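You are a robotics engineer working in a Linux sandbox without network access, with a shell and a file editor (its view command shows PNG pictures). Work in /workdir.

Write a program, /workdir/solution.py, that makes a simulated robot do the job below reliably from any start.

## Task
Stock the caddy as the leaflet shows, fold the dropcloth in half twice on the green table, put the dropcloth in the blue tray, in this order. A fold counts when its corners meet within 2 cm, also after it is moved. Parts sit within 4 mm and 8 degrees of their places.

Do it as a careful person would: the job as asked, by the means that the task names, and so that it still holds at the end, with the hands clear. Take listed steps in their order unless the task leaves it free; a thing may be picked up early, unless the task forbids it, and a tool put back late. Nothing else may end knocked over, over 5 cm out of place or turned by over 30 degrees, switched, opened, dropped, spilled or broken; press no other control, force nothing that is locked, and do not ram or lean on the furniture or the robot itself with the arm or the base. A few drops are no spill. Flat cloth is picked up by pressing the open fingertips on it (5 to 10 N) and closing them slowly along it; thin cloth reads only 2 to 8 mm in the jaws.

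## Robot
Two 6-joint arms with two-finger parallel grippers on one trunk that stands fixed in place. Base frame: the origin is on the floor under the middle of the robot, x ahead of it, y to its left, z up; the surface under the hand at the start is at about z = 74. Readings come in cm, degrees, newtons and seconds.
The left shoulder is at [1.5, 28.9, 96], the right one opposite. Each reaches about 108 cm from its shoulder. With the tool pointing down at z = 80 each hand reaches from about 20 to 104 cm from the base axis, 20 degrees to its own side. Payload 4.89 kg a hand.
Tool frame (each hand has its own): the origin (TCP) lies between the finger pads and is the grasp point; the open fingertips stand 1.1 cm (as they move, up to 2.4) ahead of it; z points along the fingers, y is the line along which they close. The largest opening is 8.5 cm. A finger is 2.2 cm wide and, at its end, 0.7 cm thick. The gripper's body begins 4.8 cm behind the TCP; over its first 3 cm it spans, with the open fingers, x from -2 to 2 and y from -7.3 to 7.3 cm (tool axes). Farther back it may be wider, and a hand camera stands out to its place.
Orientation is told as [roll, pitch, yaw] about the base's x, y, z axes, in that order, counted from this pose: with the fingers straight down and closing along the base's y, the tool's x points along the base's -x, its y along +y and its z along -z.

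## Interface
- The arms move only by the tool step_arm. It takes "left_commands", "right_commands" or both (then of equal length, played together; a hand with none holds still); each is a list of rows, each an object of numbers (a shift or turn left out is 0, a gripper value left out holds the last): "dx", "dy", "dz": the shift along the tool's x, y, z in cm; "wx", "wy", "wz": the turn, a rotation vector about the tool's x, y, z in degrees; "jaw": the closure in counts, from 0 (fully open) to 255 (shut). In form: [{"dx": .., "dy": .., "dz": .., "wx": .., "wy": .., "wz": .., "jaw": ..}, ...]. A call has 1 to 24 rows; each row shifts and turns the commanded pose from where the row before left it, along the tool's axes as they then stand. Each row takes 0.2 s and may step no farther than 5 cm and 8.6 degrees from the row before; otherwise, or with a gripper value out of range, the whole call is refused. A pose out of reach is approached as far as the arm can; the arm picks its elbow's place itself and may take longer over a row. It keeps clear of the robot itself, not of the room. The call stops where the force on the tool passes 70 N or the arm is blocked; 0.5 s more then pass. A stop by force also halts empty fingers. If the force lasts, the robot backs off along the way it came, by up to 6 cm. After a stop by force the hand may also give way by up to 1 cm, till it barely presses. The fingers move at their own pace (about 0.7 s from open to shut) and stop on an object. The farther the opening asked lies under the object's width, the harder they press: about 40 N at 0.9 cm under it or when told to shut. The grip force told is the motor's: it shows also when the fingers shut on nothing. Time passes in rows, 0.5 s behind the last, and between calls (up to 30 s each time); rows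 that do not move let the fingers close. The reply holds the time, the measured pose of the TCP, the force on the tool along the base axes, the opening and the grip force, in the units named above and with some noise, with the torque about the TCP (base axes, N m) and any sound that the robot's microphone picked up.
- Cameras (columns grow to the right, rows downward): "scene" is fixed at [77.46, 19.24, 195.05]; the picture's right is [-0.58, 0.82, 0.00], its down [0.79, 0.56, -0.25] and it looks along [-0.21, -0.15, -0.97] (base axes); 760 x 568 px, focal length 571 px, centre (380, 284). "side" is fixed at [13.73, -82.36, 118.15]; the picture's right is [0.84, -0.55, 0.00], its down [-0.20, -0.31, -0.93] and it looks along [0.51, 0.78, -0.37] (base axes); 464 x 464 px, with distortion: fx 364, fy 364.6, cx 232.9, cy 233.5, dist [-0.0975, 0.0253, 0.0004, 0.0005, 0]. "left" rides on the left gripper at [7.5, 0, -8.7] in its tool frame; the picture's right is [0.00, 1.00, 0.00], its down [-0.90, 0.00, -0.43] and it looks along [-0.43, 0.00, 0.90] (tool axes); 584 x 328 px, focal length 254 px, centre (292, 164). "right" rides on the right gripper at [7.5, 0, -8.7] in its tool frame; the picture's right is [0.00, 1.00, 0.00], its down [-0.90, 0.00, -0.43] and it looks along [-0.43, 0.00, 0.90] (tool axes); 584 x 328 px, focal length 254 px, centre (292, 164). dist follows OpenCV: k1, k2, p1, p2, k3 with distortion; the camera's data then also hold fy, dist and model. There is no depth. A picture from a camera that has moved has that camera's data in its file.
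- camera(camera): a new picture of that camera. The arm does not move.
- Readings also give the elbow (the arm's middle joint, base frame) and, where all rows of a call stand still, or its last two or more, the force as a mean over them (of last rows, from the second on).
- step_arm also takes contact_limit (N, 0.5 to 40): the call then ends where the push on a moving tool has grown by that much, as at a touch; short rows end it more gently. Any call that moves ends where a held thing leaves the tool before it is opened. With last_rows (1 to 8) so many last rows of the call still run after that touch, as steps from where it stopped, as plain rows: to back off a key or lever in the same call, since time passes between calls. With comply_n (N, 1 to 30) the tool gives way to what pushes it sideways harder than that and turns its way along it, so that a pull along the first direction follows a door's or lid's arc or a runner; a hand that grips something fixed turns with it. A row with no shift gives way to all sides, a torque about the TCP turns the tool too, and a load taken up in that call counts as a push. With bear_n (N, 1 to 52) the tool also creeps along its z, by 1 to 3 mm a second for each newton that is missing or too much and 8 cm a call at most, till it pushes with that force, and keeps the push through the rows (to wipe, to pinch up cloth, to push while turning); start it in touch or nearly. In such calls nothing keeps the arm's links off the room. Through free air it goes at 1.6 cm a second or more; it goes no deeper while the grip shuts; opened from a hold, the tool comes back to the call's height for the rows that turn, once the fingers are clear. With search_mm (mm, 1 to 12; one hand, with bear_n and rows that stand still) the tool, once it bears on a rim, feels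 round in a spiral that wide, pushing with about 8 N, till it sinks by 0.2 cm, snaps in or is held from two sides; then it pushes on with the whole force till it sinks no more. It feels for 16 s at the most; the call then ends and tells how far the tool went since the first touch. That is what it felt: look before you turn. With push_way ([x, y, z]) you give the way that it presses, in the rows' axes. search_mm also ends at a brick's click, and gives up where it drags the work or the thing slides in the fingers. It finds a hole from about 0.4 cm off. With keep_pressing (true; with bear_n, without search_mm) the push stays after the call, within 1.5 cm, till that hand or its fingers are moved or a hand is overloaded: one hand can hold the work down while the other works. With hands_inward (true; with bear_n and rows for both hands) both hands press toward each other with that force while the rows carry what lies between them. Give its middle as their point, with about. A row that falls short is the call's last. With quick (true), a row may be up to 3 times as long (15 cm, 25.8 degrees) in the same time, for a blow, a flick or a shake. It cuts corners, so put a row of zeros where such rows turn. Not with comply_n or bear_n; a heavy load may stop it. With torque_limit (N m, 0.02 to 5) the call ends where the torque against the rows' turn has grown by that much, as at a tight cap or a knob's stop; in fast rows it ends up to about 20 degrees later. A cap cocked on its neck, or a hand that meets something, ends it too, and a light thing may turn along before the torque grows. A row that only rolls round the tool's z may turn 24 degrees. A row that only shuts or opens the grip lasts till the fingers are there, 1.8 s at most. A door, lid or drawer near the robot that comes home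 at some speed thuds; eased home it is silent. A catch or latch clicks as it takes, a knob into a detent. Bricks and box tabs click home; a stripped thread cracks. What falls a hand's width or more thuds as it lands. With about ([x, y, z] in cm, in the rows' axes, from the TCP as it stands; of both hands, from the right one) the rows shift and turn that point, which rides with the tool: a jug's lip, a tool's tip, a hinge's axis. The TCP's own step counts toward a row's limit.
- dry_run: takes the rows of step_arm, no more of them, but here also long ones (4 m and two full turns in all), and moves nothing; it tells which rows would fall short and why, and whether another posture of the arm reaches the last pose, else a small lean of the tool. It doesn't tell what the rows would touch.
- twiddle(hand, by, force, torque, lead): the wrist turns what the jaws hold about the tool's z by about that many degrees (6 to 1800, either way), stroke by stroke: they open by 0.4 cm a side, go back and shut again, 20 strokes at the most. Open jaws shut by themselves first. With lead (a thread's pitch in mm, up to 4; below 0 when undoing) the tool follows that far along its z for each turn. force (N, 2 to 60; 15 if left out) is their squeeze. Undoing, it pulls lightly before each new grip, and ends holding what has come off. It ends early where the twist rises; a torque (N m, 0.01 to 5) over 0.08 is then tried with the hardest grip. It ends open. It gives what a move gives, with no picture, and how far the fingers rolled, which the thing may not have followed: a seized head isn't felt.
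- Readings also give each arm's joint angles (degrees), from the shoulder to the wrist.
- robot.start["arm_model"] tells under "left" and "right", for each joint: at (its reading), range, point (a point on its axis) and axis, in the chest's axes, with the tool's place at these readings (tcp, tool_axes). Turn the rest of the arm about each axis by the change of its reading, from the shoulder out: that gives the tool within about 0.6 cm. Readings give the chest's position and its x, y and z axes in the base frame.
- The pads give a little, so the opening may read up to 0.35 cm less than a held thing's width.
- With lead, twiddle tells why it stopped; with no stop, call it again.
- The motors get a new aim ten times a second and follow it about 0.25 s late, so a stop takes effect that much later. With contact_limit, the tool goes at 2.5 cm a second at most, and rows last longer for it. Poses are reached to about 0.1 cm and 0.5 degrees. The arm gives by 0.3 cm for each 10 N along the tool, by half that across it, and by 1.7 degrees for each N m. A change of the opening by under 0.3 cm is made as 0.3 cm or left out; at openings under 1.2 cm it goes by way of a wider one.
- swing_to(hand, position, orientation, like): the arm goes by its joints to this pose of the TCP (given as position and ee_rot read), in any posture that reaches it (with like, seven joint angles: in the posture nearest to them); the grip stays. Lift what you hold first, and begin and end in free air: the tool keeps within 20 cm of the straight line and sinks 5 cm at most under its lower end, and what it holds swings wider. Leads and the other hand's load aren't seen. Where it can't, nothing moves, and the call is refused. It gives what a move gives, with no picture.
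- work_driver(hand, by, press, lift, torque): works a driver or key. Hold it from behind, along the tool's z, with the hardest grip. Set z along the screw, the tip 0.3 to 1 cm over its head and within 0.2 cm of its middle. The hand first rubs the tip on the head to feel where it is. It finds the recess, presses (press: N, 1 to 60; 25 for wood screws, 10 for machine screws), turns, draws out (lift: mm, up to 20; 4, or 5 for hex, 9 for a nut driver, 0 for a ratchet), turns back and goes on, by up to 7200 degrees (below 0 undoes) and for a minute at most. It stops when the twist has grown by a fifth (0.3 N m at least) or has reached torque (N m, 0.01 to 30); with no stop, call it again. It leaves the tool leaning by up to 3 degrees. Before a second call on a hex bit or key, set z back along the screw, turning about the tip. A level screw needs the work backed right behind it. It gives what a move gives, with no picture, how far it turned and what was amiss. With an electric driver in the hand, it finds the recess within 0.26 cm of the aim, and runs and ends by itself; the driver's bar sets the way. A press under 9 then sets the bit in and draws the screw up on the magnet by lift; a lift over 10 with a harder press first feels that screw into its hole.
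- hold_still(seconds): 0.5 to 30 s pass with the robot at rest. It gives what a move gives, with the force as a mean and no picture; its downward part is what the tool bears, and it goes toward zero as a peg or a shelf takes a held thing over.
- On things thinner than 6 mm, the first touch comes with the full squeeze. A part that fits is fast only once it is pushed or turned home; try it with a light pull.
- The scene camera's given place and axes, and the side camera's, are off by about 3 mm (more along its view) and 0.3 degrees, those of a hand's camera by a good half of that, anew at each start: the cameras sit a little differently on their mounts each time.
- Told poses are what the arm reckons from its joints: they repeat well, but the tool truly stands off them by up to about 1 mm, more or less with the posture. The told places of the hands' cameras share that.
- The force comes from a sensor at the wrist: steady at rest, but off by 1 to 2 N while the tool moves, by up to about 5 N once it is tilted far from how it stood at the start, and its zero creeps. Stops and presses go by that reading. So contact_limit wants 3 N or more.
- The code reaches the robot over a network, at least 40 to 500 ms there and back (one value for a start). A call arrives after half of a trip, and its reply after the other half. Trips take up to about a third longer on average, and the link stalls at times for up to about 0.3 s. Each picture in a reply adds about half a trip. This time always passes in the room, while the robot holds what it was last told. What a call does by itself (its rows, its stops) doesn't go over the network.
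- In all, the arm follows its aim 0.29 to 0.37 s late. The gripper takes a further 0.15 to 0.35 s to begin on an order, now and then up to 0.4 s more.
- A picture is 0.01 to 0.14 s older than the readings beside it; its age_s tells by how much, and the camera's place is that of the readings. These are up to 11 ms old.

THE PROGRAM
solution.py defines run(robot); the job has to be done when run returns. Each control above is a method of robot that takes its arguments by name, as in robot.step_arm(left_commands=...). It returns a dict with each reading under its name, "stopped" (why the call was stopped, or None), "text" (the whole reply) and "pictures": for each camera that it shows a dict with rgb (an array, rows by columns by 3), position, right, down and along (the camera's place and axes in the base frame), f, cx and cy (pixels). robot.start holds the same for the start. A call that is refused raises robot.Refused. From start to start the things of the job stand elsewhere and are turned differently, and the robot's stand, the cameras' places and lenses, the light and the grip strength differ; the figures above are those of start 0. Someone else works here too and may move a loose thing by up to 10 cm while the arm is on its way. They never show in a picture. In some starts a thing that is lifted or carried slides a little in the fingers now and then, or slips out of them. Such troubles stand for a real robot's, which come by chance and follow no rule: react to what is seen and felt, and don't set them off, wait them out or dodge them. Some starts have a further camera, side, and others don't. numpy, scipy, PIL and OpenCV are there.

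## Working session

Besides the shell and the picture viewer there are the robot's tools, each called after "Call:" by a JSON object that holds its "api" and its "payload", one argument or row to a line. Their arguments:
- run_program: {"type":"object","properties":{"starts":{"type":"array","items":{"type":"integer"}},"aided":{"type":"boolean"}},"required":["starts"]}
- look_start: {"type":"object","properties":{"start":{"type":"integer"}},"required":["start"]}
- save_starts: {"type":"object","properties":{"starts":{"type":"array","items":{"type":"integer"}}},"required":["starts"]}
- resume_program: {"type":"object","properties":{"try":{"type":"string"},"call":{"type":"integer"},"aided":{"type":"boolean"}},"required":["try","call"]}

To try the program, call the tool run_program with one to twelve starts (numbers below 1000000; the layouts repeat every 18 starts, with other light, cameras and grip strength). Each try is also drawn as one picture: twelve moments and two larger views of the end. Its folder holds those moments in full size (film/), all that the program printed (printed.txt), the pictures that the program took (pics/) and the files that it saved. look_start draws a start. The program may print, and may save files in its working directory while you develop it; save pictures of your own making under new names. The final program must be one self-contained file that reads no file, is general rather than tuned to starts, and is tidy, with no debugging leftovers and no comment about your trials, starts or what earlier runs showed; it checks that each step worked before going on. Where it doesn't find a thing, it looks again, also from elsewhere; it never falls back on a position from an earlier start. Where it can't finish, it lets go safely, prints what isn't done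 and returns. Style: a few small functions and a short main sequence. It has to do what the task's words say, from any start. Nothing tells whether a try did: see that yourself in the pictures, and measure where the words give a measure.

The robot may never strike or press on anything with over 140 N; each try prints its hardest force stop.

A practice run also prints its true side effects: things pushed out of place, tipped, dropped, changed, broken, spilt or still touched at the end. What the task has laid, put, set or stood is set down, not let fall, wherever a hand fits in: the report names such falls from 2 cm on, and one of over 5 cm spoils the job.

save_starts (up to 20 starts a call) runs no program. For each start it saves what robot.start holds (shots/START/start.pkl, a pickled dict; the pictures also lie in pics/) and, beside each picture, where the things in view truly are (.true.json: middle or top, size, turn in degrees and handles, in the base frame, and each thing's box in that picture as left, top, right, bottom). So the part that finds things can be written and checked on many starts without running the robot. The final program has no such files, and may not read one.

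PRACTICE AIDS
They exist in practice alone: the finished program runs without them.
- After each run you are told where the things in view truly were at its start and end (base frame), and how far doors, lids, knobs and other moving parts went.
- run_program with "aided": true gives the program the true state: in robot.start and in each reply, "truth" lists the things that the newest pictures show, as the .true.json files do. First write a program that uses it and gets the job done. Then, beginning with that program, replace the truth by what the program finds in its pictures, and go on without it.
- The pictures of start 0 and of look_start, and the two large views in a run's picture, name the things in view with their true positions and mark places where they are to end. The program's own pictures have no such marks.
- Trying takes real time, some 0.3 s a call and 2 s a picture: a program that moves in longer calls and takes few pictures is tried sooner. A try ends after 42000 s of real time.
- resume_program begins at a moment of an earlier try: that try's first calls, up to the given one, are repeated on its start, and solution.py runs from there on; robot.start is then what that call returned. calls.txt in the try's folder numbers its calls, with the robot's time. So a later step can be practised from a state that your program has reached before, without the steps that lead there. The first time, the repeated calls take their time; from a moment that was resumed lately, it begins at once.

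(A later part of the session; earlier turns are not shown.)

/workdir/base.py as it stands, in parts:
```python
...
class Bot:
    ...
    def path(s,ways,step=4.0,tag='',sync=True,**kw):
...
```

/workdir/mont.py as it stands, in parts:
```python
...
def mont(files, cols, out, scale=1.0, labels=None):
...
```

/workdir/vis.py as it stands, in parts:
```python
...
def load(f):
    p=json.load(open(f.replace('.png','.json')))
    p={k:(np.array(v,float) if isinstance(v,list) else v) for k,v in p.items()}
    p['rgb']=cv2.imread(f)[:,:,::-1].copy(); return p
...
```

```bash
cd /workdir && cat base.py && cat plan.py && cat vis.py && cat mont.py && cat solution.py | tail -150
```

```text
import numpy as np, cv2, time, json
from scipy.spatial.transform import Rotation as Rot
np.set_printoptions(precision=2,suppress=True,linewidth=160)
LOG=open('log.txt','w',buffering=1)
def log(*a): print(*a,file=LOG)
R0=np.diag([-1.,1.,-1.])
def tool_axes(rpy): return Rot.from_euler('xyz',rpy,degrees=True).as_matrix()@R0
def down(yaw,pitch=0,roll=0): return tool_axes([roll,pitch,yaw])
def angle(A,B): return np.degrees(Rot.from_matrix(A.T@B).magnitude())
def row_to(p,R,p1,R1):
    d=R.T@(p1-p); w=np.degrees(Rot.from_matrix(R.T@R1).as_rotvec())
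    return dict(zip(('dx','dy','dz','wx','wy','wz'),map(float,(*d,*w))))
def lerp(a,b,t):
    return a[0]+(b[0]-a[0])*t, a[1]@Rot.from_rotvec(Rot.from_matrix(a[1].T@b[1]).as_rotvec()*t).as_matrix()
def tip(w): return float(np.interp(w,[0,1.84,3.12,4.52,5.84,7.24,8.52],[2.48,2.47,2.38,2.24,1.97,1.6,1.13]))
def counts(w): return int(np.clip(round((8.52-w)/0.0334),0,255))
def V(*a): return np.array(a,float)
def unit(v): v=np.array(v,float); return v/np.linalg.norm(v)
def yaw_for(u,near=0):
    y=np.degrees(np.arctan2(-u[0],u[1])); return (y-near+90)%180-90+near
class Bot:
    def __init__(s,robot):
        s.r=robot; s.last=robot.start
        if 'left_position' not in s.last: s.last=robot.hold_still(seconds=0.5)
        s.cmd={h:s.pose(h) for h in('left','right')}; s.t0=time.time()
    def pose(s,h): return np.array(s.last[h+'_position'],float),tool_axes(s.last[h+'_ee_rot'])
    def log(s,h,tag=''):
        L=s.last; log(tag,h[0],'cmd',s.cmd[h][0],'at',L[h+'_position'],L[h+'_ee_rot'],'F',L[h+'_ft_force'],'w',L[h+'_grip_width'],L[h+'_grip_force'],'t',L['time_s'],round(time.time()-s.t0),(L['stopped'] or '')[:90])
    def path(s,ways,step=4.0,tag='',sync=True,**kw):
        P={h:[s.cmd[h]] for h in ways}; J={h:{} for h in ways}
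        for i in range(len(next(iter(ways.values())))):
            G={h:(np.array(w[i][0],float),P[h][-1][1] if w[i][1] is None else w[i][1]) for h,w in ways.items()}
            st=step[i] if isinstance(step,(list,tuple)) else step
            n=max(1,*[int(np.ceil(max(np.linalg.norm(g[0]-P[h][-1][0])/st,angle(P[h][-1][1],g[1])/8)-1e-6)) for h,g in G.items()])
            for h,g in G.items():
                if len(ways[h][i])>2: J[h][len(P[h])-1]=int(ways[h][i][2])
                a=P[h][-1]; P[h]+=[lerp(a,g,k/n) for k in range(1,n+1)]
        n=len(next(iter(P.values())))-1
        for i in range(0,n,24):
            a={}
            for h in P:
                rows=[row_to(*(s.cmd[h] if k==i else P[h][k]),*P[h][k+1]) for k in range(i,min(n,i+24))]
                for k,j in J[h].items():
                    if i<=k<i+24: rows[k-i]['jaw']=j
                a[h+'_commands']=rows; s.cmd[h]=P[h][min(n,i+24)]
            s.last=s.r.step_arm(**a,**kw)
            bad=bool(s.last['stopped'])
            for h in P:
                p,R=s.pose(h); e=np.linalg.norm(p-s.cmd[h][0])
                if e>1.5: log('SHORT',h,s.cmd[h][0],p,s.last['text'].split('chest axes')[-1][-200:]); bad=True
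                free=np.linalg.norm(s.last[h+'_ft_force'])<2.5
                if s.last['stopped'] or e>1.5 or (sync and free and (e>0.2 or angle(R,s.cmd[h][1])>0.8)): s.cmd[h]=(p,R)
            if bad: break
        for h in P: s.log(h,tag)
        return s.last
    def move(s,h,p,R=None,jaw=None,**kw): return s.path({h:[(p,R) if jaw is None else (p,R,jaw)]},**kw)
    def by(s,h,d,**kw): return s.move(h,s.cmd[h][0]+np.array(d,float),**kw)
    def rows(s,h,rows,tag='',**kw):
        s.last=s.r.step_arm(**{h+'_commands':rows},**kw)
        if kw: s.cmd[h]=s.pose(h)
        s.log(h,tag); return s.last
    def jaw(s,h,j): return s.rows(h,[{'jaw':int(j)}],'jaw%d'%j)
    def cam(s,c):
        if c=='side' and c not in s.r.start['pictures']: return
        r=s.r.camera(camera=c); s.cr=r; return r['pictures'][c]
    def cloth(s,c='scene',tag=''):
        s.cam(c)
        for t in s.cr.get('truth',[]):
            if t['name']=='dropcloth': log('CLOTH',tag,t['own_corners'],t['lies_open'],t['top_z']); return np.array(t['own_corners'])
def table_of(robot):
    for t in robot.start['truth']:
        if t['name']=='green table': return t['top'][:2]
def hand_points(w):
    t=tip(w); pts=[]
    for h,out,half in [(0,0.8,1.1),(1,0.9,1.1),(2,1.2,1.1),(3,1.7,1.4),(4.2,2.6,1.8),(5.5,3.1,2.0)]:
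        pts+=[(x,s*y,t-h) for x in(-half,0,half) for y in(w/2,w/2+out) for s in(-1,1)]
    for z,y in[(-4.8,w/2+3.1),(-6.3,6.4+w*0.106),(-7.8,6.4+w*0.106)]:
        pts+=[(x,k*y,z) for x in(-2,2) for k in np.linspace(-1,1,7)]
    for z in(-8,-11,-14,-18,-24): pts+=[(4.5*np.cos(a),4.5*np.sin(a),z) for a in np.arange(12)*np.pi/6]
    pts+=[(x,y,z) for x in(5.5,10) for y in(-2.5,0,2.5) for z in(-7.5,-11.5)]
    return np.array(pts)
def rot2(a): a=np.radians(a); return np.array([[np.cos(a),-np.sin(a)],[np.sin(a),np.cos(a)]])
def clearance(P,obs,c):
    d=np.full(len(P),9.0)
    for xy,half,rad,yaw,top in obs:
        q=np.abs((P[:,:2]-xy)@rot2(yaw))-half
        side=np.linalg.norm(np.maximum(q,0),axis=1)+np.minimum(q.max(1),0)-rad
        d=np.minimum(d,np.maximum(side,P[:,2]-top))
    front=(c[0]+35.5-P[:,0]+0.72*np.maximum(P[:,2]-84.3,0))*np.where(P[:,2]>84.3,0.8,1)
    d=np.minimum(d,np.maximum(front,np.abs(P[:,1]-c[1]-3)-22.5))
    return d.min()
SIZE={'block':((1.25,4.6),0,6.6,2.5),'tape':((0,0),5,3.6,1.2),'bottle':((0,0),1.8,10,3.6),'sleeve':((0,0),1.75,10,3.5),'pot':((0,0),2.25,5.8,4.5)}
def body(p,floor=74): s=SIZE[p['kind']]; return (p['xy'],np.array(s[0]),s[1],p['yaw'],floor+s[2])
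def grasps(p):
    k=p['kind']; top=74+SIZE[k][2]; w=SIZE[k][3]; c=V(*p['xy'],0)
    if k=='block':
        for flip in(0,180):
            yaw=(p['yaw']+90+flip+180)%360-180
            for off in(0,-1.5,1.5,-3,3):
                for pitch in(0,-15,15,-30,30):
                    for roll in(0,-8,8,-16,16):
                        for deep in(3,2):
                            R=down(yaw,pitch,roll)
                            yield c+down(yaw)[:,0]*off+V(0,0,top-deep)-R[:,2]*tip(w),R,abs(yaw)/400+abs(off)/15+abs(pitch)/60+abs(roll)/15+(3-deep)*.15
    else:
        for yaw in range(-120,121,10):
            R=down(yaw)
            if k=='tape':
                for s in(-1,1): yield c+s*4.4*R[:,1]+V(0,0,top-1.7+tip(w)),R,abs(yaw)/400
            else: yield c+V(0,0,top-{'pot':2.2,'sleeve':3.6,'bottle':4.8}[k]+tip(w)),R,abs(yaw)/400
def plan(p,obs,c):
    H=hand_points(SIZE[p['kind']][3]+1.4); best=None
    for t,R,cost in grasps(p):
        cl=clearance(t+H@R.T,obs,c); sc=min(cl,1.2)-cost
        if best is None or sc>best[0]: best=(sc,cl,t,R)
    return best[1:]
import json, numpy as np, cv2, glob
def load(f):
    p=json.load(open(f.replace('.png','.json')))
    p={k:(np.array(v,float) if isinstance(v,list) else v) for k,v in p.items()}
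    p['rgb']=cv2.imread(f)[:,:,::-1].copy(); return p
def project(p,P):
    d=np.asarray(P,float)-p['position']; z=d@p['along']
    x=d@p['right']/z; y=d@p['down']/z
    if 'dist' in p:
        k1,k2,p1,p2,k3=p['dist']; r=x*x+y*y; g=1+k1*r+k2*r*r+k3*r**3
        x,y=x*g+2*p1*x*y+p2*(r+2*x*x), y*g+p1*(r+2*y*y)+2*p2*x*y
    return np.stack([p['cx']+p['f']*x,p['cy']+p.get('fy',p['f'])*y],-1)
def ortho(p,x0,x1,y0,y1,z,res):
    X,Y=np.meshgrid(np.arange(x0,x1,res),np.arange(y0,y1,res),indexing='ij')
    uv=project(p,np.stack([X,Y,np.full_like(X,z)],-1)).astype(np.float32)
    return cv2.remap(p['rgb'],uv[...,0]-0.5,uv[...,1]-0.5,cv2.INTER_CUBIC)
def ray(p,u,v):
    d=p['along']+p['right']*(u-p['cx'])/p['f']+p['down']*(v-p['cy'])/p['f']; return d/np.linalg.norm(d)
def hit(p,u,v,z):
    d=ray(p,u,v); return p['position']+d*(z-p['position'][2])/d[2]
def tri(obs):
    A=np.zeros((3,3));b=np.zeros(3)
    for p,u,v in obs:
        d=ray(p,u,v);M=np.eye(3)-np.outer(d,d);A+=M;b+=M@p['position']
    return np.linalg.solve(A,b)
import sys, cv2, numpy as np
def mont(files, cols, out, scale=1.0, labels=None):
    ims=[cv2.imread(f) if isinstance(f,str) else f for f in files]
    ims=[cv2.resize(i,None,fx=scale,fy=scale,interpolation=cv2.INTER_CUBIC if scale>1 else cv2.INTER_AREA) for i in ims]
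    h=max(i.shape[0] for i in ims); w=max(i.shape[1] for i in ims)
    rows=(len(ims)+cols-1)//cols
    M=np.zeros((rows*h,cols*w,3),np.uint8)
    for k,i in enumerate(ims):
        r,c=divmod(k,cols); M[r*h:r*h+i.shape[0],c*w:c*w+i.shape[1]]=i
        if labels is not None: cv2.putText(M,str(labels[k]),(c*w+4,r*h+18),0,0.6,(0,255,255),2)
    cv2.imwrite(out,M)
def yaw_for(u,near=0):
    y=np.degrees(np.arctan2(-u[0],u[1])); return (y-near+90)%180-90+near
class Bot:
    def __init__(s,robot):
        s.r=robot; s.last=robot.start
        if 'left_position' not in s.last: s.last=robot.hold_still(seconds=0.5)
        s.cmd={h:s.pose(h) for h in('left','right')}; s.t0=time.time()
    def pose(s,h): return np.array(s.last[h+'_position'],float),tool_axes(s.last[h+'_ee_rot'])
    def log(s,h,tag=''):
        L=s.last; log(tag,h[0],'cmd',s.cmd[h][0],'at',L[h+'_position'],L[h+'_ee_rot'],'F',L[h+'_ft_force'],'w',L[h+'_grip_width'],L[h+'_grip_force'],'t',L['time_s'],round(time.time()-s.t0),(L['stopped'] or '')[:90])
    def path(s,ways,step=4.0,tag='',sync=True,**kw):
        P={h:[s.cmd[h]] for h in ways}; J={h:{} for h in ways}
        for i in range(len(next(iter(ways.values())))):
            G={h:(np.array(w[i][0],float),P[h][-1][1] if w[i][1] is None else w[i][1]) for h,w in ways.items()}
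            st=step[i] if isinstance(step,(list,tuple)) else step
            n=max(1,*[int(np.ceil(max(np.linalg.norm(g[0]-P[h][-1][0])/st,angle(P[h][-1][1],g[1])/8)-1e-6)) for h,g in G.items()])
            for h,g in G.items():
                if len(ways[h][i])>2: J[h][len(P[h])-1]=int(ways[h][i][2])
                a=P[h][-1]; P[h]+=[lerp(a,g,k/n) for k in range(1,n+1)]
        n=len(next(iter(P.values())))-1
        for i in range(0,n,24):
            a={}
            for h in P:
                rows=[row_to(*(s.cmd[h] if k==i else P[h][k]),*P[h][k+1]) for k in range(i,min(n,i+24))]
                for k,j in J[h].items():
                    if i<=k<i+24: rows[k-i]['jaw']=j
                a[h+'_commands']=rows; s.cmd[h]=P[h][min(n,i+24)]
            s.last=s.r.step_arm(**a,**kw)
            bad=bool(s.last['stopped'])
            for h in P:
                p,R=s.pose(h); e=np.linalg.norm(p-s.cmd[h][0])
                if e>1.5: log('SHORT',h,s.cmd[h][0],p,s.last['text'].split('chest axes')[-1][-200:]); bad=True
                free=np.linalg.norm(s.last[h+'_ft_force'])<2.5
                if s.last['stopped'] or e>1.5 or (sync and free and (e>0.2 or angle(R,s.cmd[h][1])>0.8)): s.cmd[h]=(p,R)
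            if bad: break
        for h in P: s.log(h,tag)
        return s.last
    def move(s,h,p,R=None,jaw=None,**kw): return s.path({h:[(p,R) if jaw is None else (p,R,jaw)]},**kw)
    def by(s,h,d,**kw): return s.move(h,s.cmd[h][0]+np.array(d,float),**kw)
    def rows(s,h,rows,tag='',**kw):
        s.last=s.r.step_arm(**{h+'_commands':rows},**kw)
        if kw: s.cmd[h]=s.pose(h)
        s.log(h,tag); return s.last
    def jaw(s,h,j): return s.rows(h,[{'jaw':int(j)}],'jaw%d'%j)
    def cam(s,c):
        if c=='side' and c not in s.r.start['pictures']: return
        r=s.r.camera(camera=c); s.cr=r; return r['pictures'][c]
    def cloth(s,c='scene',tag=''):
        s.cam(c)
        for t in s.cr.get('truth',[]):
            if t['name']=='dropcloth': log('CLOTH',tag,t['own_corners'],t['lies_open'],t['top_z']); return np.array(t['own_corners'])
def table_of(robot):
    for t in robot.start['truth']:
        if t['name']=='green table': return t['top'][:2]
def hand_points(w):
    t=tip(w); pts=[]
    for h,out,half in [(0,0.8,1.1),(1,0.9,1.1),(2,1.2,1.1),(3,1.7,1.4),(4.2,2.6,1.8),(5.5,3.1,2.0)]:
        pts+=[(x,s*y,t-h) for x in(-half,0,half) for y in(w/2,w/2+out) for s in(-1,1)]
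    for z,y in[(-4.8,w/2+3.1),(-6.3,6.4+w*0.106),(-7.8,6.4+w*0.106)]:
        pts+=[(x,k*y,z) for x in(-2,2) for k in np.linspace(-1,1,7)]
    for z in(-8,-11,-14,-18,-24): pts+=[(4.5*np.cos(a),4.5*np.sin(a),z) for a in np.arange(12)*np.pi/6]
    pts+=[(x,y,z) for x in(5.5,10) for y in(-2.5,0,2.5) for z in(-7.5,-11.5)]
    return np.array(pts)
def rot2(a): a=np.radians(a); return np.array([[np.cos(a),-np.sin(a)],[np.sin(a),np.cos(a)]])
def clearance(P,obs,c):
    d=np.full(len(P),9.0)
    for xy,half,rad,yaw,top in obs:
        q=np.abs((P[:,:2]-xy)@rot2(yaw))-half
        side=np.linalg.norm(np.maximum(q,0),axis=1)+np.minimum(q.max(1),0)-rad
        d=np.minimum(d,np.maximum(side,P[:,2]-top))
    front=(c[0]+35.5-P[:,0]+0.72*np.maximum(P[:,2]-84.3,0))*np.where(P[:,2]>84.3,0.8,1)
    d=np.minimum(d,np.maximum(front,np.abs(P[:,1]-c[1]-3)-22.5))
    return d.min()
SIZE={'block':((1.25,4.6),0,6.6,2.5),'tape':((0,0),5,3.6,1.2),'bottle':((0,0),1.8,10,3.6),'sleeve':((0,0),1.75,10,3.5),'pot':((0,0),2.25,5.8,4.5)}
def body(p,floor=74): s=SIZE[p['kind']]; return (p['xy'],np.array(s[0]),s[1],p['yaw'],floor+s[2])
def grasps(p):
    k=p['kind']; top=74+SIZE[k][2]; w=SIZE[k][3]; c=V(*p['xy'],0)
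    if k=='block':
        for flip in(0,180):
            yaw=(p['yaw']+90+flip+180)%360-180
            for off in(0,-1.5,1.5,-3,3):
                for pitch in(0,-15,15,-30,30):
                    for roll in(0,-8,8,-16,16):
                        for deep in(3,2):
                            R=down(yaw,pitch,roll)
                            yield c+down(yaw)[:,0]*off+V(0,0,top-deep)-R[:,2]*tip(w),R,abs(yaw)/400+abs(off)/15+abs(pitch)/60+abs(roll)/15+(3-deep)*.15
    else:
        for yaw in range(-120,121,10):
            R=down(yaw)
            if k=='tape':
                for s in(-1,1): yield c+s*4.4*R[:,1]+V(0,0,top-1.7+tip(w)),R,abs(yaw)/400
            else: yield c+V(0,0,top-{'pot':2.2,'sleeve':3.6,'bottle':4.8}[k]+tip(w)),R,abs(yaw)/400
def plan(p,obs,c):
    H=hand_points(SIZE[p['kind']][3]+1.4); best=None
    for t,R,cost in grasps(p):
        cl=clearance(t+H@R.T,obs,c); sc=min(cl,1.2)-cost
        if best is None or sc>best[0]: best=(sc,cl,t,R)
    return best[1:]
KIND={'sample':'pot','roller':'sleeve','tape':'tape','filler':'bottle','block':'block'}
def parts_of(truth):
    return [dict(name=t['name'].split()[0],kind=KIND[t['name'].split()[1]],xy=V(*t['centre'][:2]),yaw=t['yaw'],z=t['centre'][2],tilt=t['tilt']) for t in truth if len(t['name'].split())>1 and t['name'].split()[1] in KIND]
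def run(robot):
    b=Bot(robot); tx,ty=table_of(robot); h='right'; c=V(tx-21.5,ty-43); cx,cy=c; N=[0]
    def snap(tag,cam=h):
        import pickle
        p=b.cam(cam); N[0]+=1
        pickle.dump(dict(pic=p,truth=b.cr.get('truth'),tcp=b.pose(h),w=b.last[h+'_grip_width'],tag=tag),open(f'snap{N[0]:03d}_{tag}.pkl','wb')); return parts_of(b.cr['truth'])
    def view(tag,x,y,z,yaw,pitch):
        R=down(yaw,pitch); b.move(h,V(x,y,z)-R@V(7.5,0,-8.7),R,step=4.8); return snap(tag)
    b.path({'left':[(V(45,42,108),down(0))],h:[(V(42,-35,122)-down(0,15)@V(7.5,0,-8.7),down(0,15))]},step=4.8); snap('first')
    for a in [(cx-5,cy,108,0,20),(cx-3,cy-4,104,70,15),(cx+8,cy-4,112,90,25),(cx+8,cy,112,0,30),(cx-3,cy+4,104,-70,15)]: view('cal',*a)
    for a in [(cx+18,cy+16,116,0,12),(cx+18,cy-6,116,0,12),(cx+25,cy-8,110,0,15)]: view('survey',*a)
    parts=snap('scene','scene')
    for q in parts_of(robot.start['truth']):
        if not any(np.linalg.norm(q['xy']-p['xy'])<1 for p in parts): parts.append(q)
    fixed=[(c+V(-5.4,0),V(3.8,13),0,0,77),(c+V(3.8,-9.95),V(5.2,1.9),0,0,77),(c+V(1,9.8),V(0,0),.35,0,80),(c+V(6.8,9.8),V(0,0),.35,0,80)]
    for name,seat,rim in [('sanding',(3.8,-9.95),77),('painter',(4,0),76.4),('wall',(4,0),76.4),('mini',(6.8,9.8),80),('mini',(1,9.8),80),('sage',(-4.6,9.6),77),('brick',(-4.6,3.2),77),('slate',(-4.6,-3.2),77),('trim',(-4.6,-9.6),77)]:
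        p=[q for q in parts if q['name']==name][0]; parts=[q for q in parts if q is not p]; k=p['kind']; w=SIZE[k][3]
        obs=fixed+[body(q) for q in parts]
        for _ in range(3):
            cl,t,R=plan(p,obs,c); log('PLAN',name,p['xy'],'clear',round(cl,2),t,Rot.from_matrix(R@R0).as_euler('xyz',degrees=True))
            hv=t-R[:,2]*(max(89.5,t[2]+7)-t[2])/-R[2,2]
            b.path({h:[(V(*b.cmd[h][0][:2],max(b.cmd[h][0][2],hv[2])),None),(hv,R,counts(w+1.4))]},step=4.8,tag='hover')
            now=[q for q in snap('hover_'+name) if q['name']==name]
            q=min(now,key=lambda q:np.linalg.norm(q['xy']-p['xy'])) if now else p
            if np.linalg.norm(q['xy']-p['xy'])<0.3: break
            log('MOVED',p,q); p=q
        b.move(h,t,step=0.5,contact_limit=8,tag='descend')
        b.rows(h,[{'jaw':counts(w-0.7)}],'grip'); snap('grip_'+name)
        off=down(0)[:,0]*0; rel=V(*p['xy'],74)-t
        reach=p['xy'][0]+(SIZE[k][1] if k!='block' else np.abs(rot2(p['yaw'])[0])@V(1.25,4.6))-(cx+34.3)
        yaw=Rot.from_matrix(R@R0).as_euler('xyz',degrees=True)[2]
        turn=(-90-p['yaw']+yaw+90)%180-90-yaw if k=='block' else -yaw
        Z=Rot.from_euler('z',turn,degrees=True).as_matrix(); R1=Z@R; rel1=Z@rel
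        s=c+seat; up=V(0,0,86.3-74); back=V(-max(reach,0),0,0.4)
        b.path({h:[(t+back,None),(t+back*V(1,1,0)+up,None),(V(*s,86.3)-rel1,R1),(V(*s,rim+0.8)-rel1,None)]},step=[1,3,4,3],tag='carry')
        snap('held_'+name)
        b.move(h,V(*s,74.6)-rel1,step=0.3,contact_limit=6,tag='insert'); log('   foot z',round((b.pose(h)[0]+rel1)[2],2))
        if (b.pose(h)[0]+rel1)[2]>75.1 and b.last[h+'_grip_width']>w-0.45:
            r=b.rows(h,[{}]*3,'search',bear_n=10,search_mm=5); log(r['text'].split('chest axes')[-1]); log('   foot z',round((b.pose(h)[0]+rel1)[2],2))
        b.rows(h,[{'jaw':counts(w+0.8)}],'open')
        b.move(h,V(*b.cmd[h][0][:2],92),step=3); 
        for q in snap('done_'+name):
            if q['name']==name and np.linalg.norm(q['xy']-s)<5: log('RESULT',name,q['xy']-s,q['z'],q['tilt'],q['yaw'])
        fixed.append(body(dict(p,xy=s,yaw=-90),74.8))
    view('final',cx-3,cy,112,0,20)
    if abs(tx-60.5)<.1 and abs(ty-5)<.1:
        RL=down(-90,-64.4); b.path({h:[(V(55,-5,110),down(90))],'left':[(V(55,25,112)-RL@V(7.5,0,-8.7),RL)]})
        for w in(8.5,5,2.5,0): b.jaw(h,counts(w)); snap('grip%g'%w,'left')
        b.move(h,V(55,-5,110),down(0)); snap('gripside','left')
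```

View /workdir/start0/pics/000_scene.png

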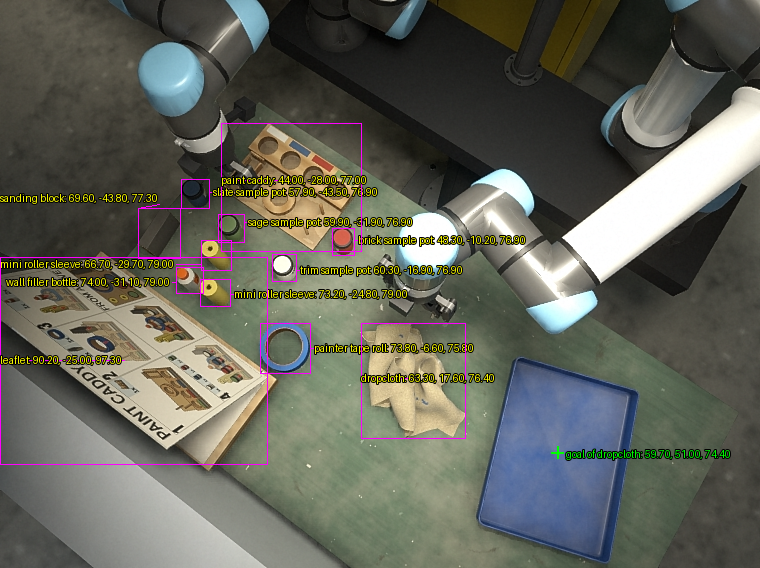

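```bash
cd /workdir && ls runs runs/005_start9 runs/005_start9/pics | head -100; python3 -c "
import json
t=json.load(open('shots/0/pics/000_scene.true.json')) if __import__('os').path.exists('shots/0/pics/000_scene.true.json') else None
print([x for x in t if x['name'] in('dropcloth','blue tray')] if isinstance(t,list) else t)
"; ls shots/0 shots/0/pics
```

```text
runs:
002_start0
003_start0
004_start0
005_start12
005_start16
005_start9
006_start1
007_start18
007_start19
007_start20
007_start21
007_start22
007_start23
007_start24
007_start25
007_start26
007_start27
007_start28
007_start29

runs/005_start9:
calls.txt
film
film.png
pics
printed.txt
solution.py

runs/005_start9/pics:
000_left.json
000_left.png
000_right.json
000_right.png
000_scene.json
000_scene.png
000_side.json
000_side.png
001_scene.json
001_scene.png
006_scene.json
006_scene.png
007_side.json
007_side.png
009_scene.json
009_scene.png
011_right.json
011_right.png
021_scene.json
021_scene.png
022_side.json
022_side.png
026_scene.json
026_scene.png
028_right.json
028_right.png
034_scene.json
034_scene.png
035_side.json
035_side.png
038_scene.json
038_scene.png
039_left.json
039_left.png
040_right.json
040_right.png
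042_left.json
042_left.png
043_right.json
043_right.png
046_scene.json
046_scene.png
047_side.json
047_side.png
{'time_s': 0.0, 'things': [{'name': 'sage sample pot', 'centre': [59.9, -31.9, 76.9], 'size': [4.5, 4.5, 5.8], 'yaw': -70.0, 'tilt': 0, 'foot_top_z': [74.0, 79.8], 'box': [218, 214, 244, 242]}, {'name': 'brick sample pot', 'centre': [48.3, -10.2, 76.9], 'size': [4.5, 4.5, 5.8], 'yaw': 37.0, 'tilt': 0, 'foot_top_z': [74.0, 79.8], 'box': [332, 228, 354, 255]}, {'name': 'slate sample pot', 'centre': [57.9, -43.5, 76.9], 'size': [4.5, 4.5, 5.8], 'yaw': -97.0, 'tilt': 0, 'foot_top_z': [74.0, 79.8], 'box': [181, 179, 209, 208]}, {'name': 'trim sample pot', 'centre': [60.3, -16.9, 76.9], 'size': [4.5, 4.5, 5.8], 'yaw': -137.0, 'tilt': 0, 'foot_top_z': [74.0, 79.8], 'box': [272, 254, 296, 281]}, {'name': 'mini roller sleeve', 'centre': [73.2, -24.8, 79.0], 'size': [3.5, 3.5, 10.0], 'yaw': -162.0, 'tilt': 0, 'foot_top_z': [74.0, 84.0], 'box': [200, 279, 230, 306]}, {'name': 'mini roller sleeve', 'centre': [66.7, -29.7, 79.0], 'size': [3.5, 3.5, 10.0], 'yaw': 116.0, 'tilt': 0, 'foot_top_z': [74.0, 84.0], 'box': [201, 240, 231, 270]}, {'name': 'painter tape roll', 'centre': [73.8, -6.6, 75.8], 'size': [10.0, 10.0, 3.6], 'yaw': 66.0, 'tilt': 0, 'foot_top_z': [74.0, 77.6], 'box': [260, 323, 310, 373]}, {'name': 'wall filler bottle', 'centre': [74.0, -31.1, 79.0], 'size': [3.6, 3.6, 10.0], 'yaw': -97.0, 'tilt': 0, 'foot_top_z': [74.0, 84.0], 'box': [176, 267, 203, 293]}, {'name': 'sanding block', 'centre': [69.6, -43.8, 77.3], 'size': [2.5, 9.2, 6.6], 'yaw': -82.0, 'tilt': 0, 'foot_top_z': [74.0, 80.6], 'box': [138, 208, 180, 258]}, {'name': 'dropcloth', 'centre': [63.3, 17.6, 76.4], 'corners': [[54.9, 12.2, 77.3], [62.1, 4.3, 76.0], [74.4, 24.1, 74.6], [63.3, 31.5, 74.1]],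 'top_z': 82.6, 'own_corners': [[59.6, 22.4, 74.1], [62.1, 4.3, 76.0], [65.2, 19.8, 81.4], [68.7, 32.1, 74.1]], 'lies_open': 0.18, 'box': [361, 323, 465, 438]}, {'name': 'green table', 'top': [65.5, 15.0, 74.0], 'size': [124.0, 68.0], 'yaw': -90.0}, {'name': 'blue tray', 'top': [59.7, 51.0, 74.4], 'size': [24.3, 32.3], 'yaw': -72.0}, {'name': 'paint caddy', 'centre': [44.0, -28.0, 77.0], 'size': [26.0, 18.4, 6.0], 'yaw': -90.0, 'tilt': 0, 'foot_top_z': [74.0, 80.0], 'box': [221, 123, 361, 251]}, {'name': 'leaflet', 'centre': [90.2, -25.0, 97.3], 'size': [42.0, 19.3, 26.5], 'yaw': -90.0, 'tilt': 0, 'foot_top_z': [84.0, 110.5], 'box': [0, 257, 267, 464]}]}
shots/0:
pics
start.pkl

shots/0/pics:
000_left.json
000_left.png
000_left.true.json
000_right.json
000_right.png
000_right.true.json
000_scene.json
000_scene.png
000_scene.true.json
000_side.json
000_side.png
000_side.true.json
```

View /workdir/runs/005_start9/film.png

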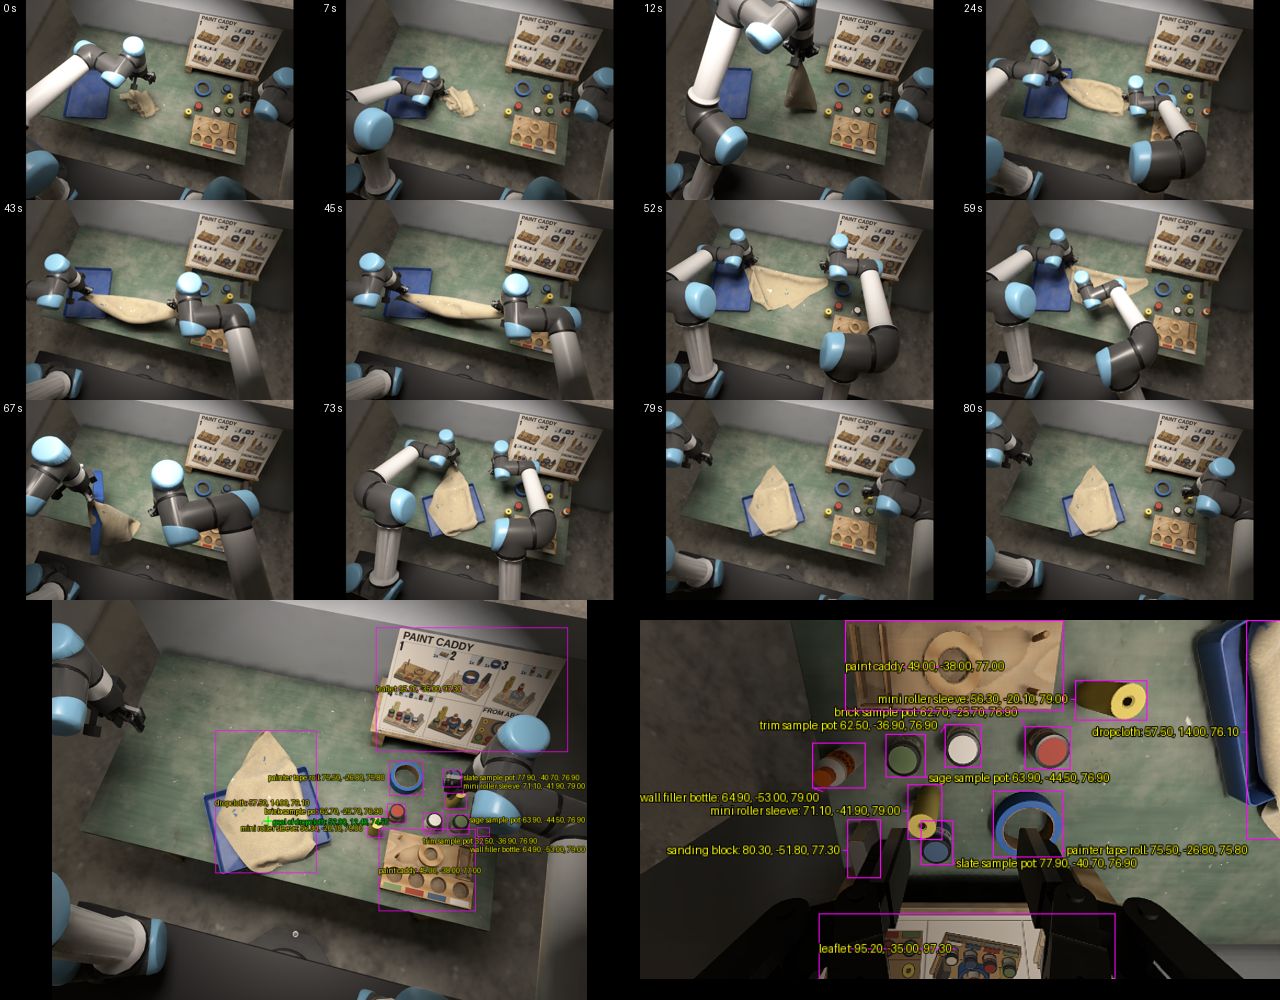

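```bash
cd /workdir && sed -n '/^def pinch/,$p' runs/005_start9/solution.py; cut -c1-220 runs/005_start9/printed.txt | head -70
```

```text
def pinch(b,targets,w=4.0,press=0.1,n=8,hover=84):
    # targets: hand -> (xy, R)
    b.path({h:[(V(*p,hover),R,counts(w)),(V(*p,74+tip(w)+1.2),R),(V(*p,74+tip(w)-press),R),(V(*p,74+tip(w)-press),R)] for h,(p,R) in targets.items()},step=[4.5,3,0.5,1],tag='down')
    ws=np.linspace(w,0,n+1)[1:]
    b.path({h:[(V(*p,74+tip(x)-press+0.002*k),R,counts(x)) for k,x in enumerate(ws)]+[(V(*p,74+tip(0)-press+0.02),R,255)] for h,(p,R) in targets.items()},tag='shut')
def table_of(robot):
    for t in robot.start['truth']:
        if t['name']=='green table': return t['top'][:2]
def run(robot):
    b=Bot(robot); tx,ty=table_of(robot); L,R='left','right'
    c=b.cloth()
    u=unit((c[1]-c[3])[:2])
    pinch(b,{L:(c[3,:2]+1.7*u,down(yaw_for(u)))})
    p=b.cmd[L][0]
    b.path({L:[(p+V(0,0,8),None),(V(tx-10,ty-2,110),down(0)),(V(tx-10,ty-10,135),None)]},step=[2,4.5,4.5],tag='lift')
    b.cloth(tag='hang'); b.cam('side')
    b.path({L:[(V(tx-10,ty-10,129),None),(V(tx-10,ty+24,101),None)]},step=3,tag='kite')
    c=b.cloth(tag='kite')
    u=V(0,1)
    b.move(R,V(*(c[1,:2]+1.7*u),90),down(0)); b.cam(R)
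    pinch(b,{R:(c[1,:2]+1.7*u,down(0))})
    p=b.cmd[R][0]; x=tx-22; yc=ty+3
    b.path({R:[(p+V(0,0,6),None),(V(x,yc-21,108),None)],L:[(b.cmd[L][0],None),(V(x,yc+21,108),None)]},step=[2,4],tag='diag')
    for sep in (45,47,49):
        b.path({R:[(V(x,yc-sep/2,108),None)],L:[(V(x,yc+sep/2,108),None)]},tag='sep%d'%sep)
    b.cloth(tag='diag'); b.cam('side')
    sep=48
    b.path({R:[(V(x,yc-sep/2,102),None),(V(x+30,yc-sep/2,78),None)],L:[(V(x,yc+sep/2,102),None),(V(x+30,yc+sep/2,83),None)]},step=3,tag='lay')
    p=b.cmd[R][0]
    b.path({R:[(p,None,counts(4)),(p+V(0,0,12),None)]},tag='rel')
    c=b.cloth(tag='tri')
    u=V(1,0)
    b.move(R,V(*(c[0,:2]+1.7*u),90),down(90)); b.cam(R)
    pinch(b,{R:(c[0,:2]+1.7*u,down(90))})
    p=b.cmd[R][0]; x=tx-28; yc=ty+1; sep=29
    b.path({R:[(p+V(0,0,6),None),(V(tx-18,yc-sep/2+2,104),down(45)),(V(x,yc-sep/2,122),down(45))],L:[(b.cmd[L][0]+V(0,-2,3),None),(V(tx-14,yc+sep/2-2,104),down(-45)),(V(x,yc+sep/2,122),down(-45))]},step=[2,4,4],tag='edge')
    b.cloth(tag='edge'); b.cam('side')
    b.path({R:[(V(x,yc-sep/2,114),None),(V(x+38,yc-sep/2,79),None),(V(x+42,yc-sep/2,77),None)],L:[(V(x,yc+sep/2,114),None),(V(x+38,yc+sep/2,79),None),(V(x+42,yc+sep/2,77),None)]},step=3,tag='flat')
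    b.cloth(tag='held flat'); b.cam(L); b.cam(R)
    b.path({h:[(b.cmd[h][0],None,counts(5)),(b.cmd[h][0]+V(0,0,12),None)] for h in (L,R)},tag='rel')
    b.cam(L); b.cam(R)
    b.path({L:[(V(tx-10,ty+42,105),down(0))],R:[(V(tx-10,ty-42,105),down(0))]})
    c=b.cloth(tag='flat'); print(np.linalg.norm(c-np.roll(c,1,0),axis=1)); b.cam('side')
CLOTH  [[53.9, 14.6, 74.1], [57.0, -3.5, 75.8], [60.6, 13.6, 81.4], [60.2, 24.1, 74.1]] 0.16 82.0
down l cmd [60.   22.41 76.19] at [60.05, 22.38, 76.48] [-0.5, -0.1, -6.5] F [-1.6, 0.5, 7.2] w 4.03 1.2 t 3.8 28 
shut l cmd [60.   22.41 76.4 ] at [60.04, 22.39, 76.66] [-0.4, -0.1, -6.4] F [0.9, -1.0, 6.8] w 0.13 41.5 t 7.3 79 
lift l cmd [ 60.5  -5.  135. ] at [60.4, -2.79, 128.29] [0.0, -0.3, -0.2] F [0.1, -0.3, -0.6] w 0.13 41.2 t 11.8 132 
CLOTH hang [[59.9, -6.2, 91.3], [65.9, -11.1, 74.1], [65.1, 4.0, 84.6], [58.3, 3.3, 123.2]] 0.12 127.0
kite l cmd [ 60.5  29.  101. ] at [60.45, 31.23, 94.09] [-0.2, 0.0, 0.2] F [0.1, -0.7, 0.0] w 0.13 42.0 t 16.8 187 
CLOTH kite [[62.3, 12.9, 74.1], [62.7, -11.3, 74.1], [56.6, 5.7, 74.2], [57.3, 36.7, 88.6]] 0.36 92.8
 r cmd [62.7 -9.6 90. ] at [62.75, -9.65, 90.03] [0.0, 0.1, 0.0] F [0.1, -0.6, 0.4] w 8.51 0.0 t 20.8 224 
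down r cmd [62.7  -9.6  76.19] at [62.72, -9.67, 76.35] [0.1, -0.2, 0.0] F [-0.9, 0.3, 3.3] w 4.0 0.5 t 23.8 252 
shut r cmd [62.7 -9.6 76.4] at [62.76, -9.65, 76.53] [0.1, 0.0, 0.1] F [0.1, 0.2, 2.8] w 0.19 41.7 t 37.5 378 
diag r cmd [ 48.5 -13.  108. ] at [48.51, -12.98, 108.02] [0.0, 0.0, 0.1] F [-0.1, 0.1, -0.8] w 0.19 41.9 t 41.5 418 
diag l cmd [ 48.5  29.  108. ] at [48.46, 31.19, 100.97] [-0.1, 0.0, 0.2] F [0.2, -0.3, -0.4] w 0.13 42.0 t 41.5 418 
sep45 r cmd [ 48.5 -14.5 108. ] at [48.56, -14.46, 107.99] [0.0, 0.0, 0.1] F [-0.3, 0.4, -0.4] w 0.19 41.2 t 42.5 430 
sep45 l cmd [ 48.5  30.5 108. ] at [48.46, 32.69, 100.97] [-0.2, -0.1, 0.2] F [-0.1, -1.0, -0.1] w 0.13 41.9 t 42.5 430 
sep47 r cmd [ 48.5 -15.5 108. ] at [48.54, -15.46, 107.97] [0.0, 0.0, 0.1] F [0.9, 0.3, -0.2] w 0.19 41.8 t 43.6 442 
sep47 l cmd [ 48.5  31.5 108. ] at [48.47, 33.73, 100.92] [-0.1, -0.1, 0.2] F [0.0, -0.5, -0.1] w 0.13 41.8 t 43.6 442 
sep49 r cmd [ 48.5 -16.5 108. ] at [48.52, -16.51, 107.95] [0.0, 0.0, 0.1] F [0.3, 0.9, -0.9] w 0.19 41.9 t 44.7 452 
sep49 l cmd [ 48.5  32.5 108. ] at [48.45, 34.69, 100.96] [-0.1, 0.0, 0.2] F [-0.1, -0.5, 0.0] w 0.13 41.8 t 44.7 452 
CLOTH diag [[55.1, 16.1, 74.4], [48.3, -16.6, 105.5], [48.5, -1.6, 77.3], [44.8, 39.8, 95.2]] 0.25 106.6
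lay r cmd [ 77.11 -15.91  79.16] at [77.11, -15.91, 79.16] [0.0, 0.1, 0.1] F [0.5, -0.5, -0.3] w 0.19 41.5 t 49.5 505 stopped in row 16 (left hand): the force on the tool passed its limit at 142 N (the readings are from 
lay l cmd [77.94 34.28 79.78] at [77.94, 34.28, 79.78] [-0.5, -1.1, 0.2] F [0.7, 0.0, 0.4] w 0.13 42.3 t 49.5 505 stopped in row 16 (left hand): the force on the tool passed its limit at 142 N (the readings are from afte
rel r cmd [ 77.11 -15.91  91.16] at [77.04, -15.95, 91.23] [0.0, 0.2, 0.1] F [0.2, -0.1, -0.4] w 4.0 0.1 t 51.8 528 
CLOTH tri [[57.3, 16.7, 74.1], [77.9, -17.1, 74.1], [55.5, 1.1, 74.6], [74.5, 39.1, 74.8]] 0.56 79.1
 r cmd [59.  16.7 90. ] at [58.95, 16.67, 90.08] [0.1, 0.0, 90.0] F [0.9, 0.0, -0.4] w 4.0 0.1 t 55.5 566 
down r cmd [59.   16.7  76.19] at [58.91, 16.66, 76.39] [0.2, -0.2, 90.0] F [0.0, -0.9, 4.2] w 4.0 0.6 t 58.5 596 
shut r cmd [59.  16.7 76.4] at [58.93, 16.63, 76.55] [0.1, -0.1, 90.0] F [-0.6, -0.7, 3.3] w 0.0 33.6 t 62.0 633 
edge r cmd [ 42.5  -8.5 122. ] at [42.66, -8.52, 122.14] [0.0, 0.3, 44.9] F [0.0, -0.6, -0.4] w 0.0 33.3 t 66.5 683 
edge l cmd [ 42.5  20.5 122. ] at [42.38, 20.4, 122.13] [0.0, 0.1, -44.8] F [-0.4, 0.0, -5.2] w 0.13 42.0 t 66.5 683 
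CLOTH edge [[29.6, 21.9, 88.4], [45.1, 6.0, 74.1], [38.3, 19.6, 79.8], [43.3, 26.1, 115.9]] 0.15 120.9
flat r cmd [80.99 -8.59 78.93] at [80.99, -8.59, 78.93] [-0.1, 0.3, 44.8] F [-0.4, -0.2, 1.9] w 0.0 33.9 t 72.5 757 stopped in row 23 (right hand): the force on the tool passed its limit at 74 N (the readings are from af
flat l cmd [81.06 20.36 79.2 ] at [81.06, 20.36, 79.2] [0.0, 0.1, -44.8] F [-1.5, -0.6, 1.9] w 0.13 41.5 t 72.5 757 stopped in row 23 (right hand): the force on the tool passed its limit at 74 N (the readings are from af
CLOTH held flat [[60.2, 22.7, 74.5], [39.5, 4.3, 74.1], [48.2, 8.8, 75.4], [75.9, 24.6, 74.2]] 0.5 79.8
rel l cmd [81.06 20.36 91.2 ] at [80.97, 20.49, 90.96] [-0.1, 0.2, -44.7] F [0.0, 0.1, -0.6] w 5.04 0.1 t 75.8 789 
rel r cmd [80.99 -8.59 90.93] at [81.12, -8.61, 90.76] [0.3, 0.7, 44.9] F [0.0, -0.4, -0.2] w 4.99 0.0 t 75.8 789 
 l cmd [ 60.5  47.  105. ] at [60.55, 47.1, 104.93] [0.2, 0.4, 0.0] F [-0.1, -0.4, -0.3] w 5.04 0.1 t 79.3 798 
 r cmd [ 60.5 -37.  105. ] at [60.83, -37.05, 105.02] [0.1, 0.6, 0.2] F [0.9, -0.1, 0.0] w 5.04 0.1 t 79.3 798 
CLOTH flat [[60.2, 22.7, 74.5], [39.5, 4.3, 74.1], [48.2, 8.8, 75.4], [75.9, 24.3, 74.9]] 0.5 79.8
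[15.79 27.7   9.88 31.75]
```

```bash
cd /workdir && ls runs/005_start12/pics runs/005_start16/pics runs/004_start0/pics | grep png | tr '\n' ' '; python3 -c "
from mont import mont
d='runs/005_start9/pics/'
mont([d+'011_right.png',d+'028_right.png',d+'039_left.png',d+'042_left.png','shots/0/pics/000_left.png','shots/5/pics/000_left.png'],2,'v/a.png',1.2)"
```

```text
000_left.png 000_right.png 000_scene.png 000_side.png 003_left.png 011_left.png 018_left.png 026_left.png 033_left.png 041_left.png 048_left.png 056_left.png 063_scene.png 065_left.png 071_left.png 073_scene.png 074_left.png 076_scene.png 077_side.png 079_scene.png 080_side.png 082_scene.png 083_side.png 085_right.png 000_left.png 000_right.png 000_scene.png 000_side.png 001_scene.png 006_scene.png 007_side.png 009_scene.png 011_right.png 021_scene.png 022_side.png 026_scene.png 028_right.png 034_scene.png 035_side.png 038_scene.png 039_left.png 040_right.png 042_left.png 043_right.png 046_scene.png 047_side.png 000_left.png 000_right.png 000_scene.png 000_side.png 001_scene.png 006_scene.png 007_side.png 010_scene.png 012_right.png 022_scene.png 023_side.png 027_scene.png 029_right.png 035_scene.png 036_side.png 039_scene.png 040_left.png 041_right.png 043_left.png 044_right.png 047_scene.png 048_side.png 
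```

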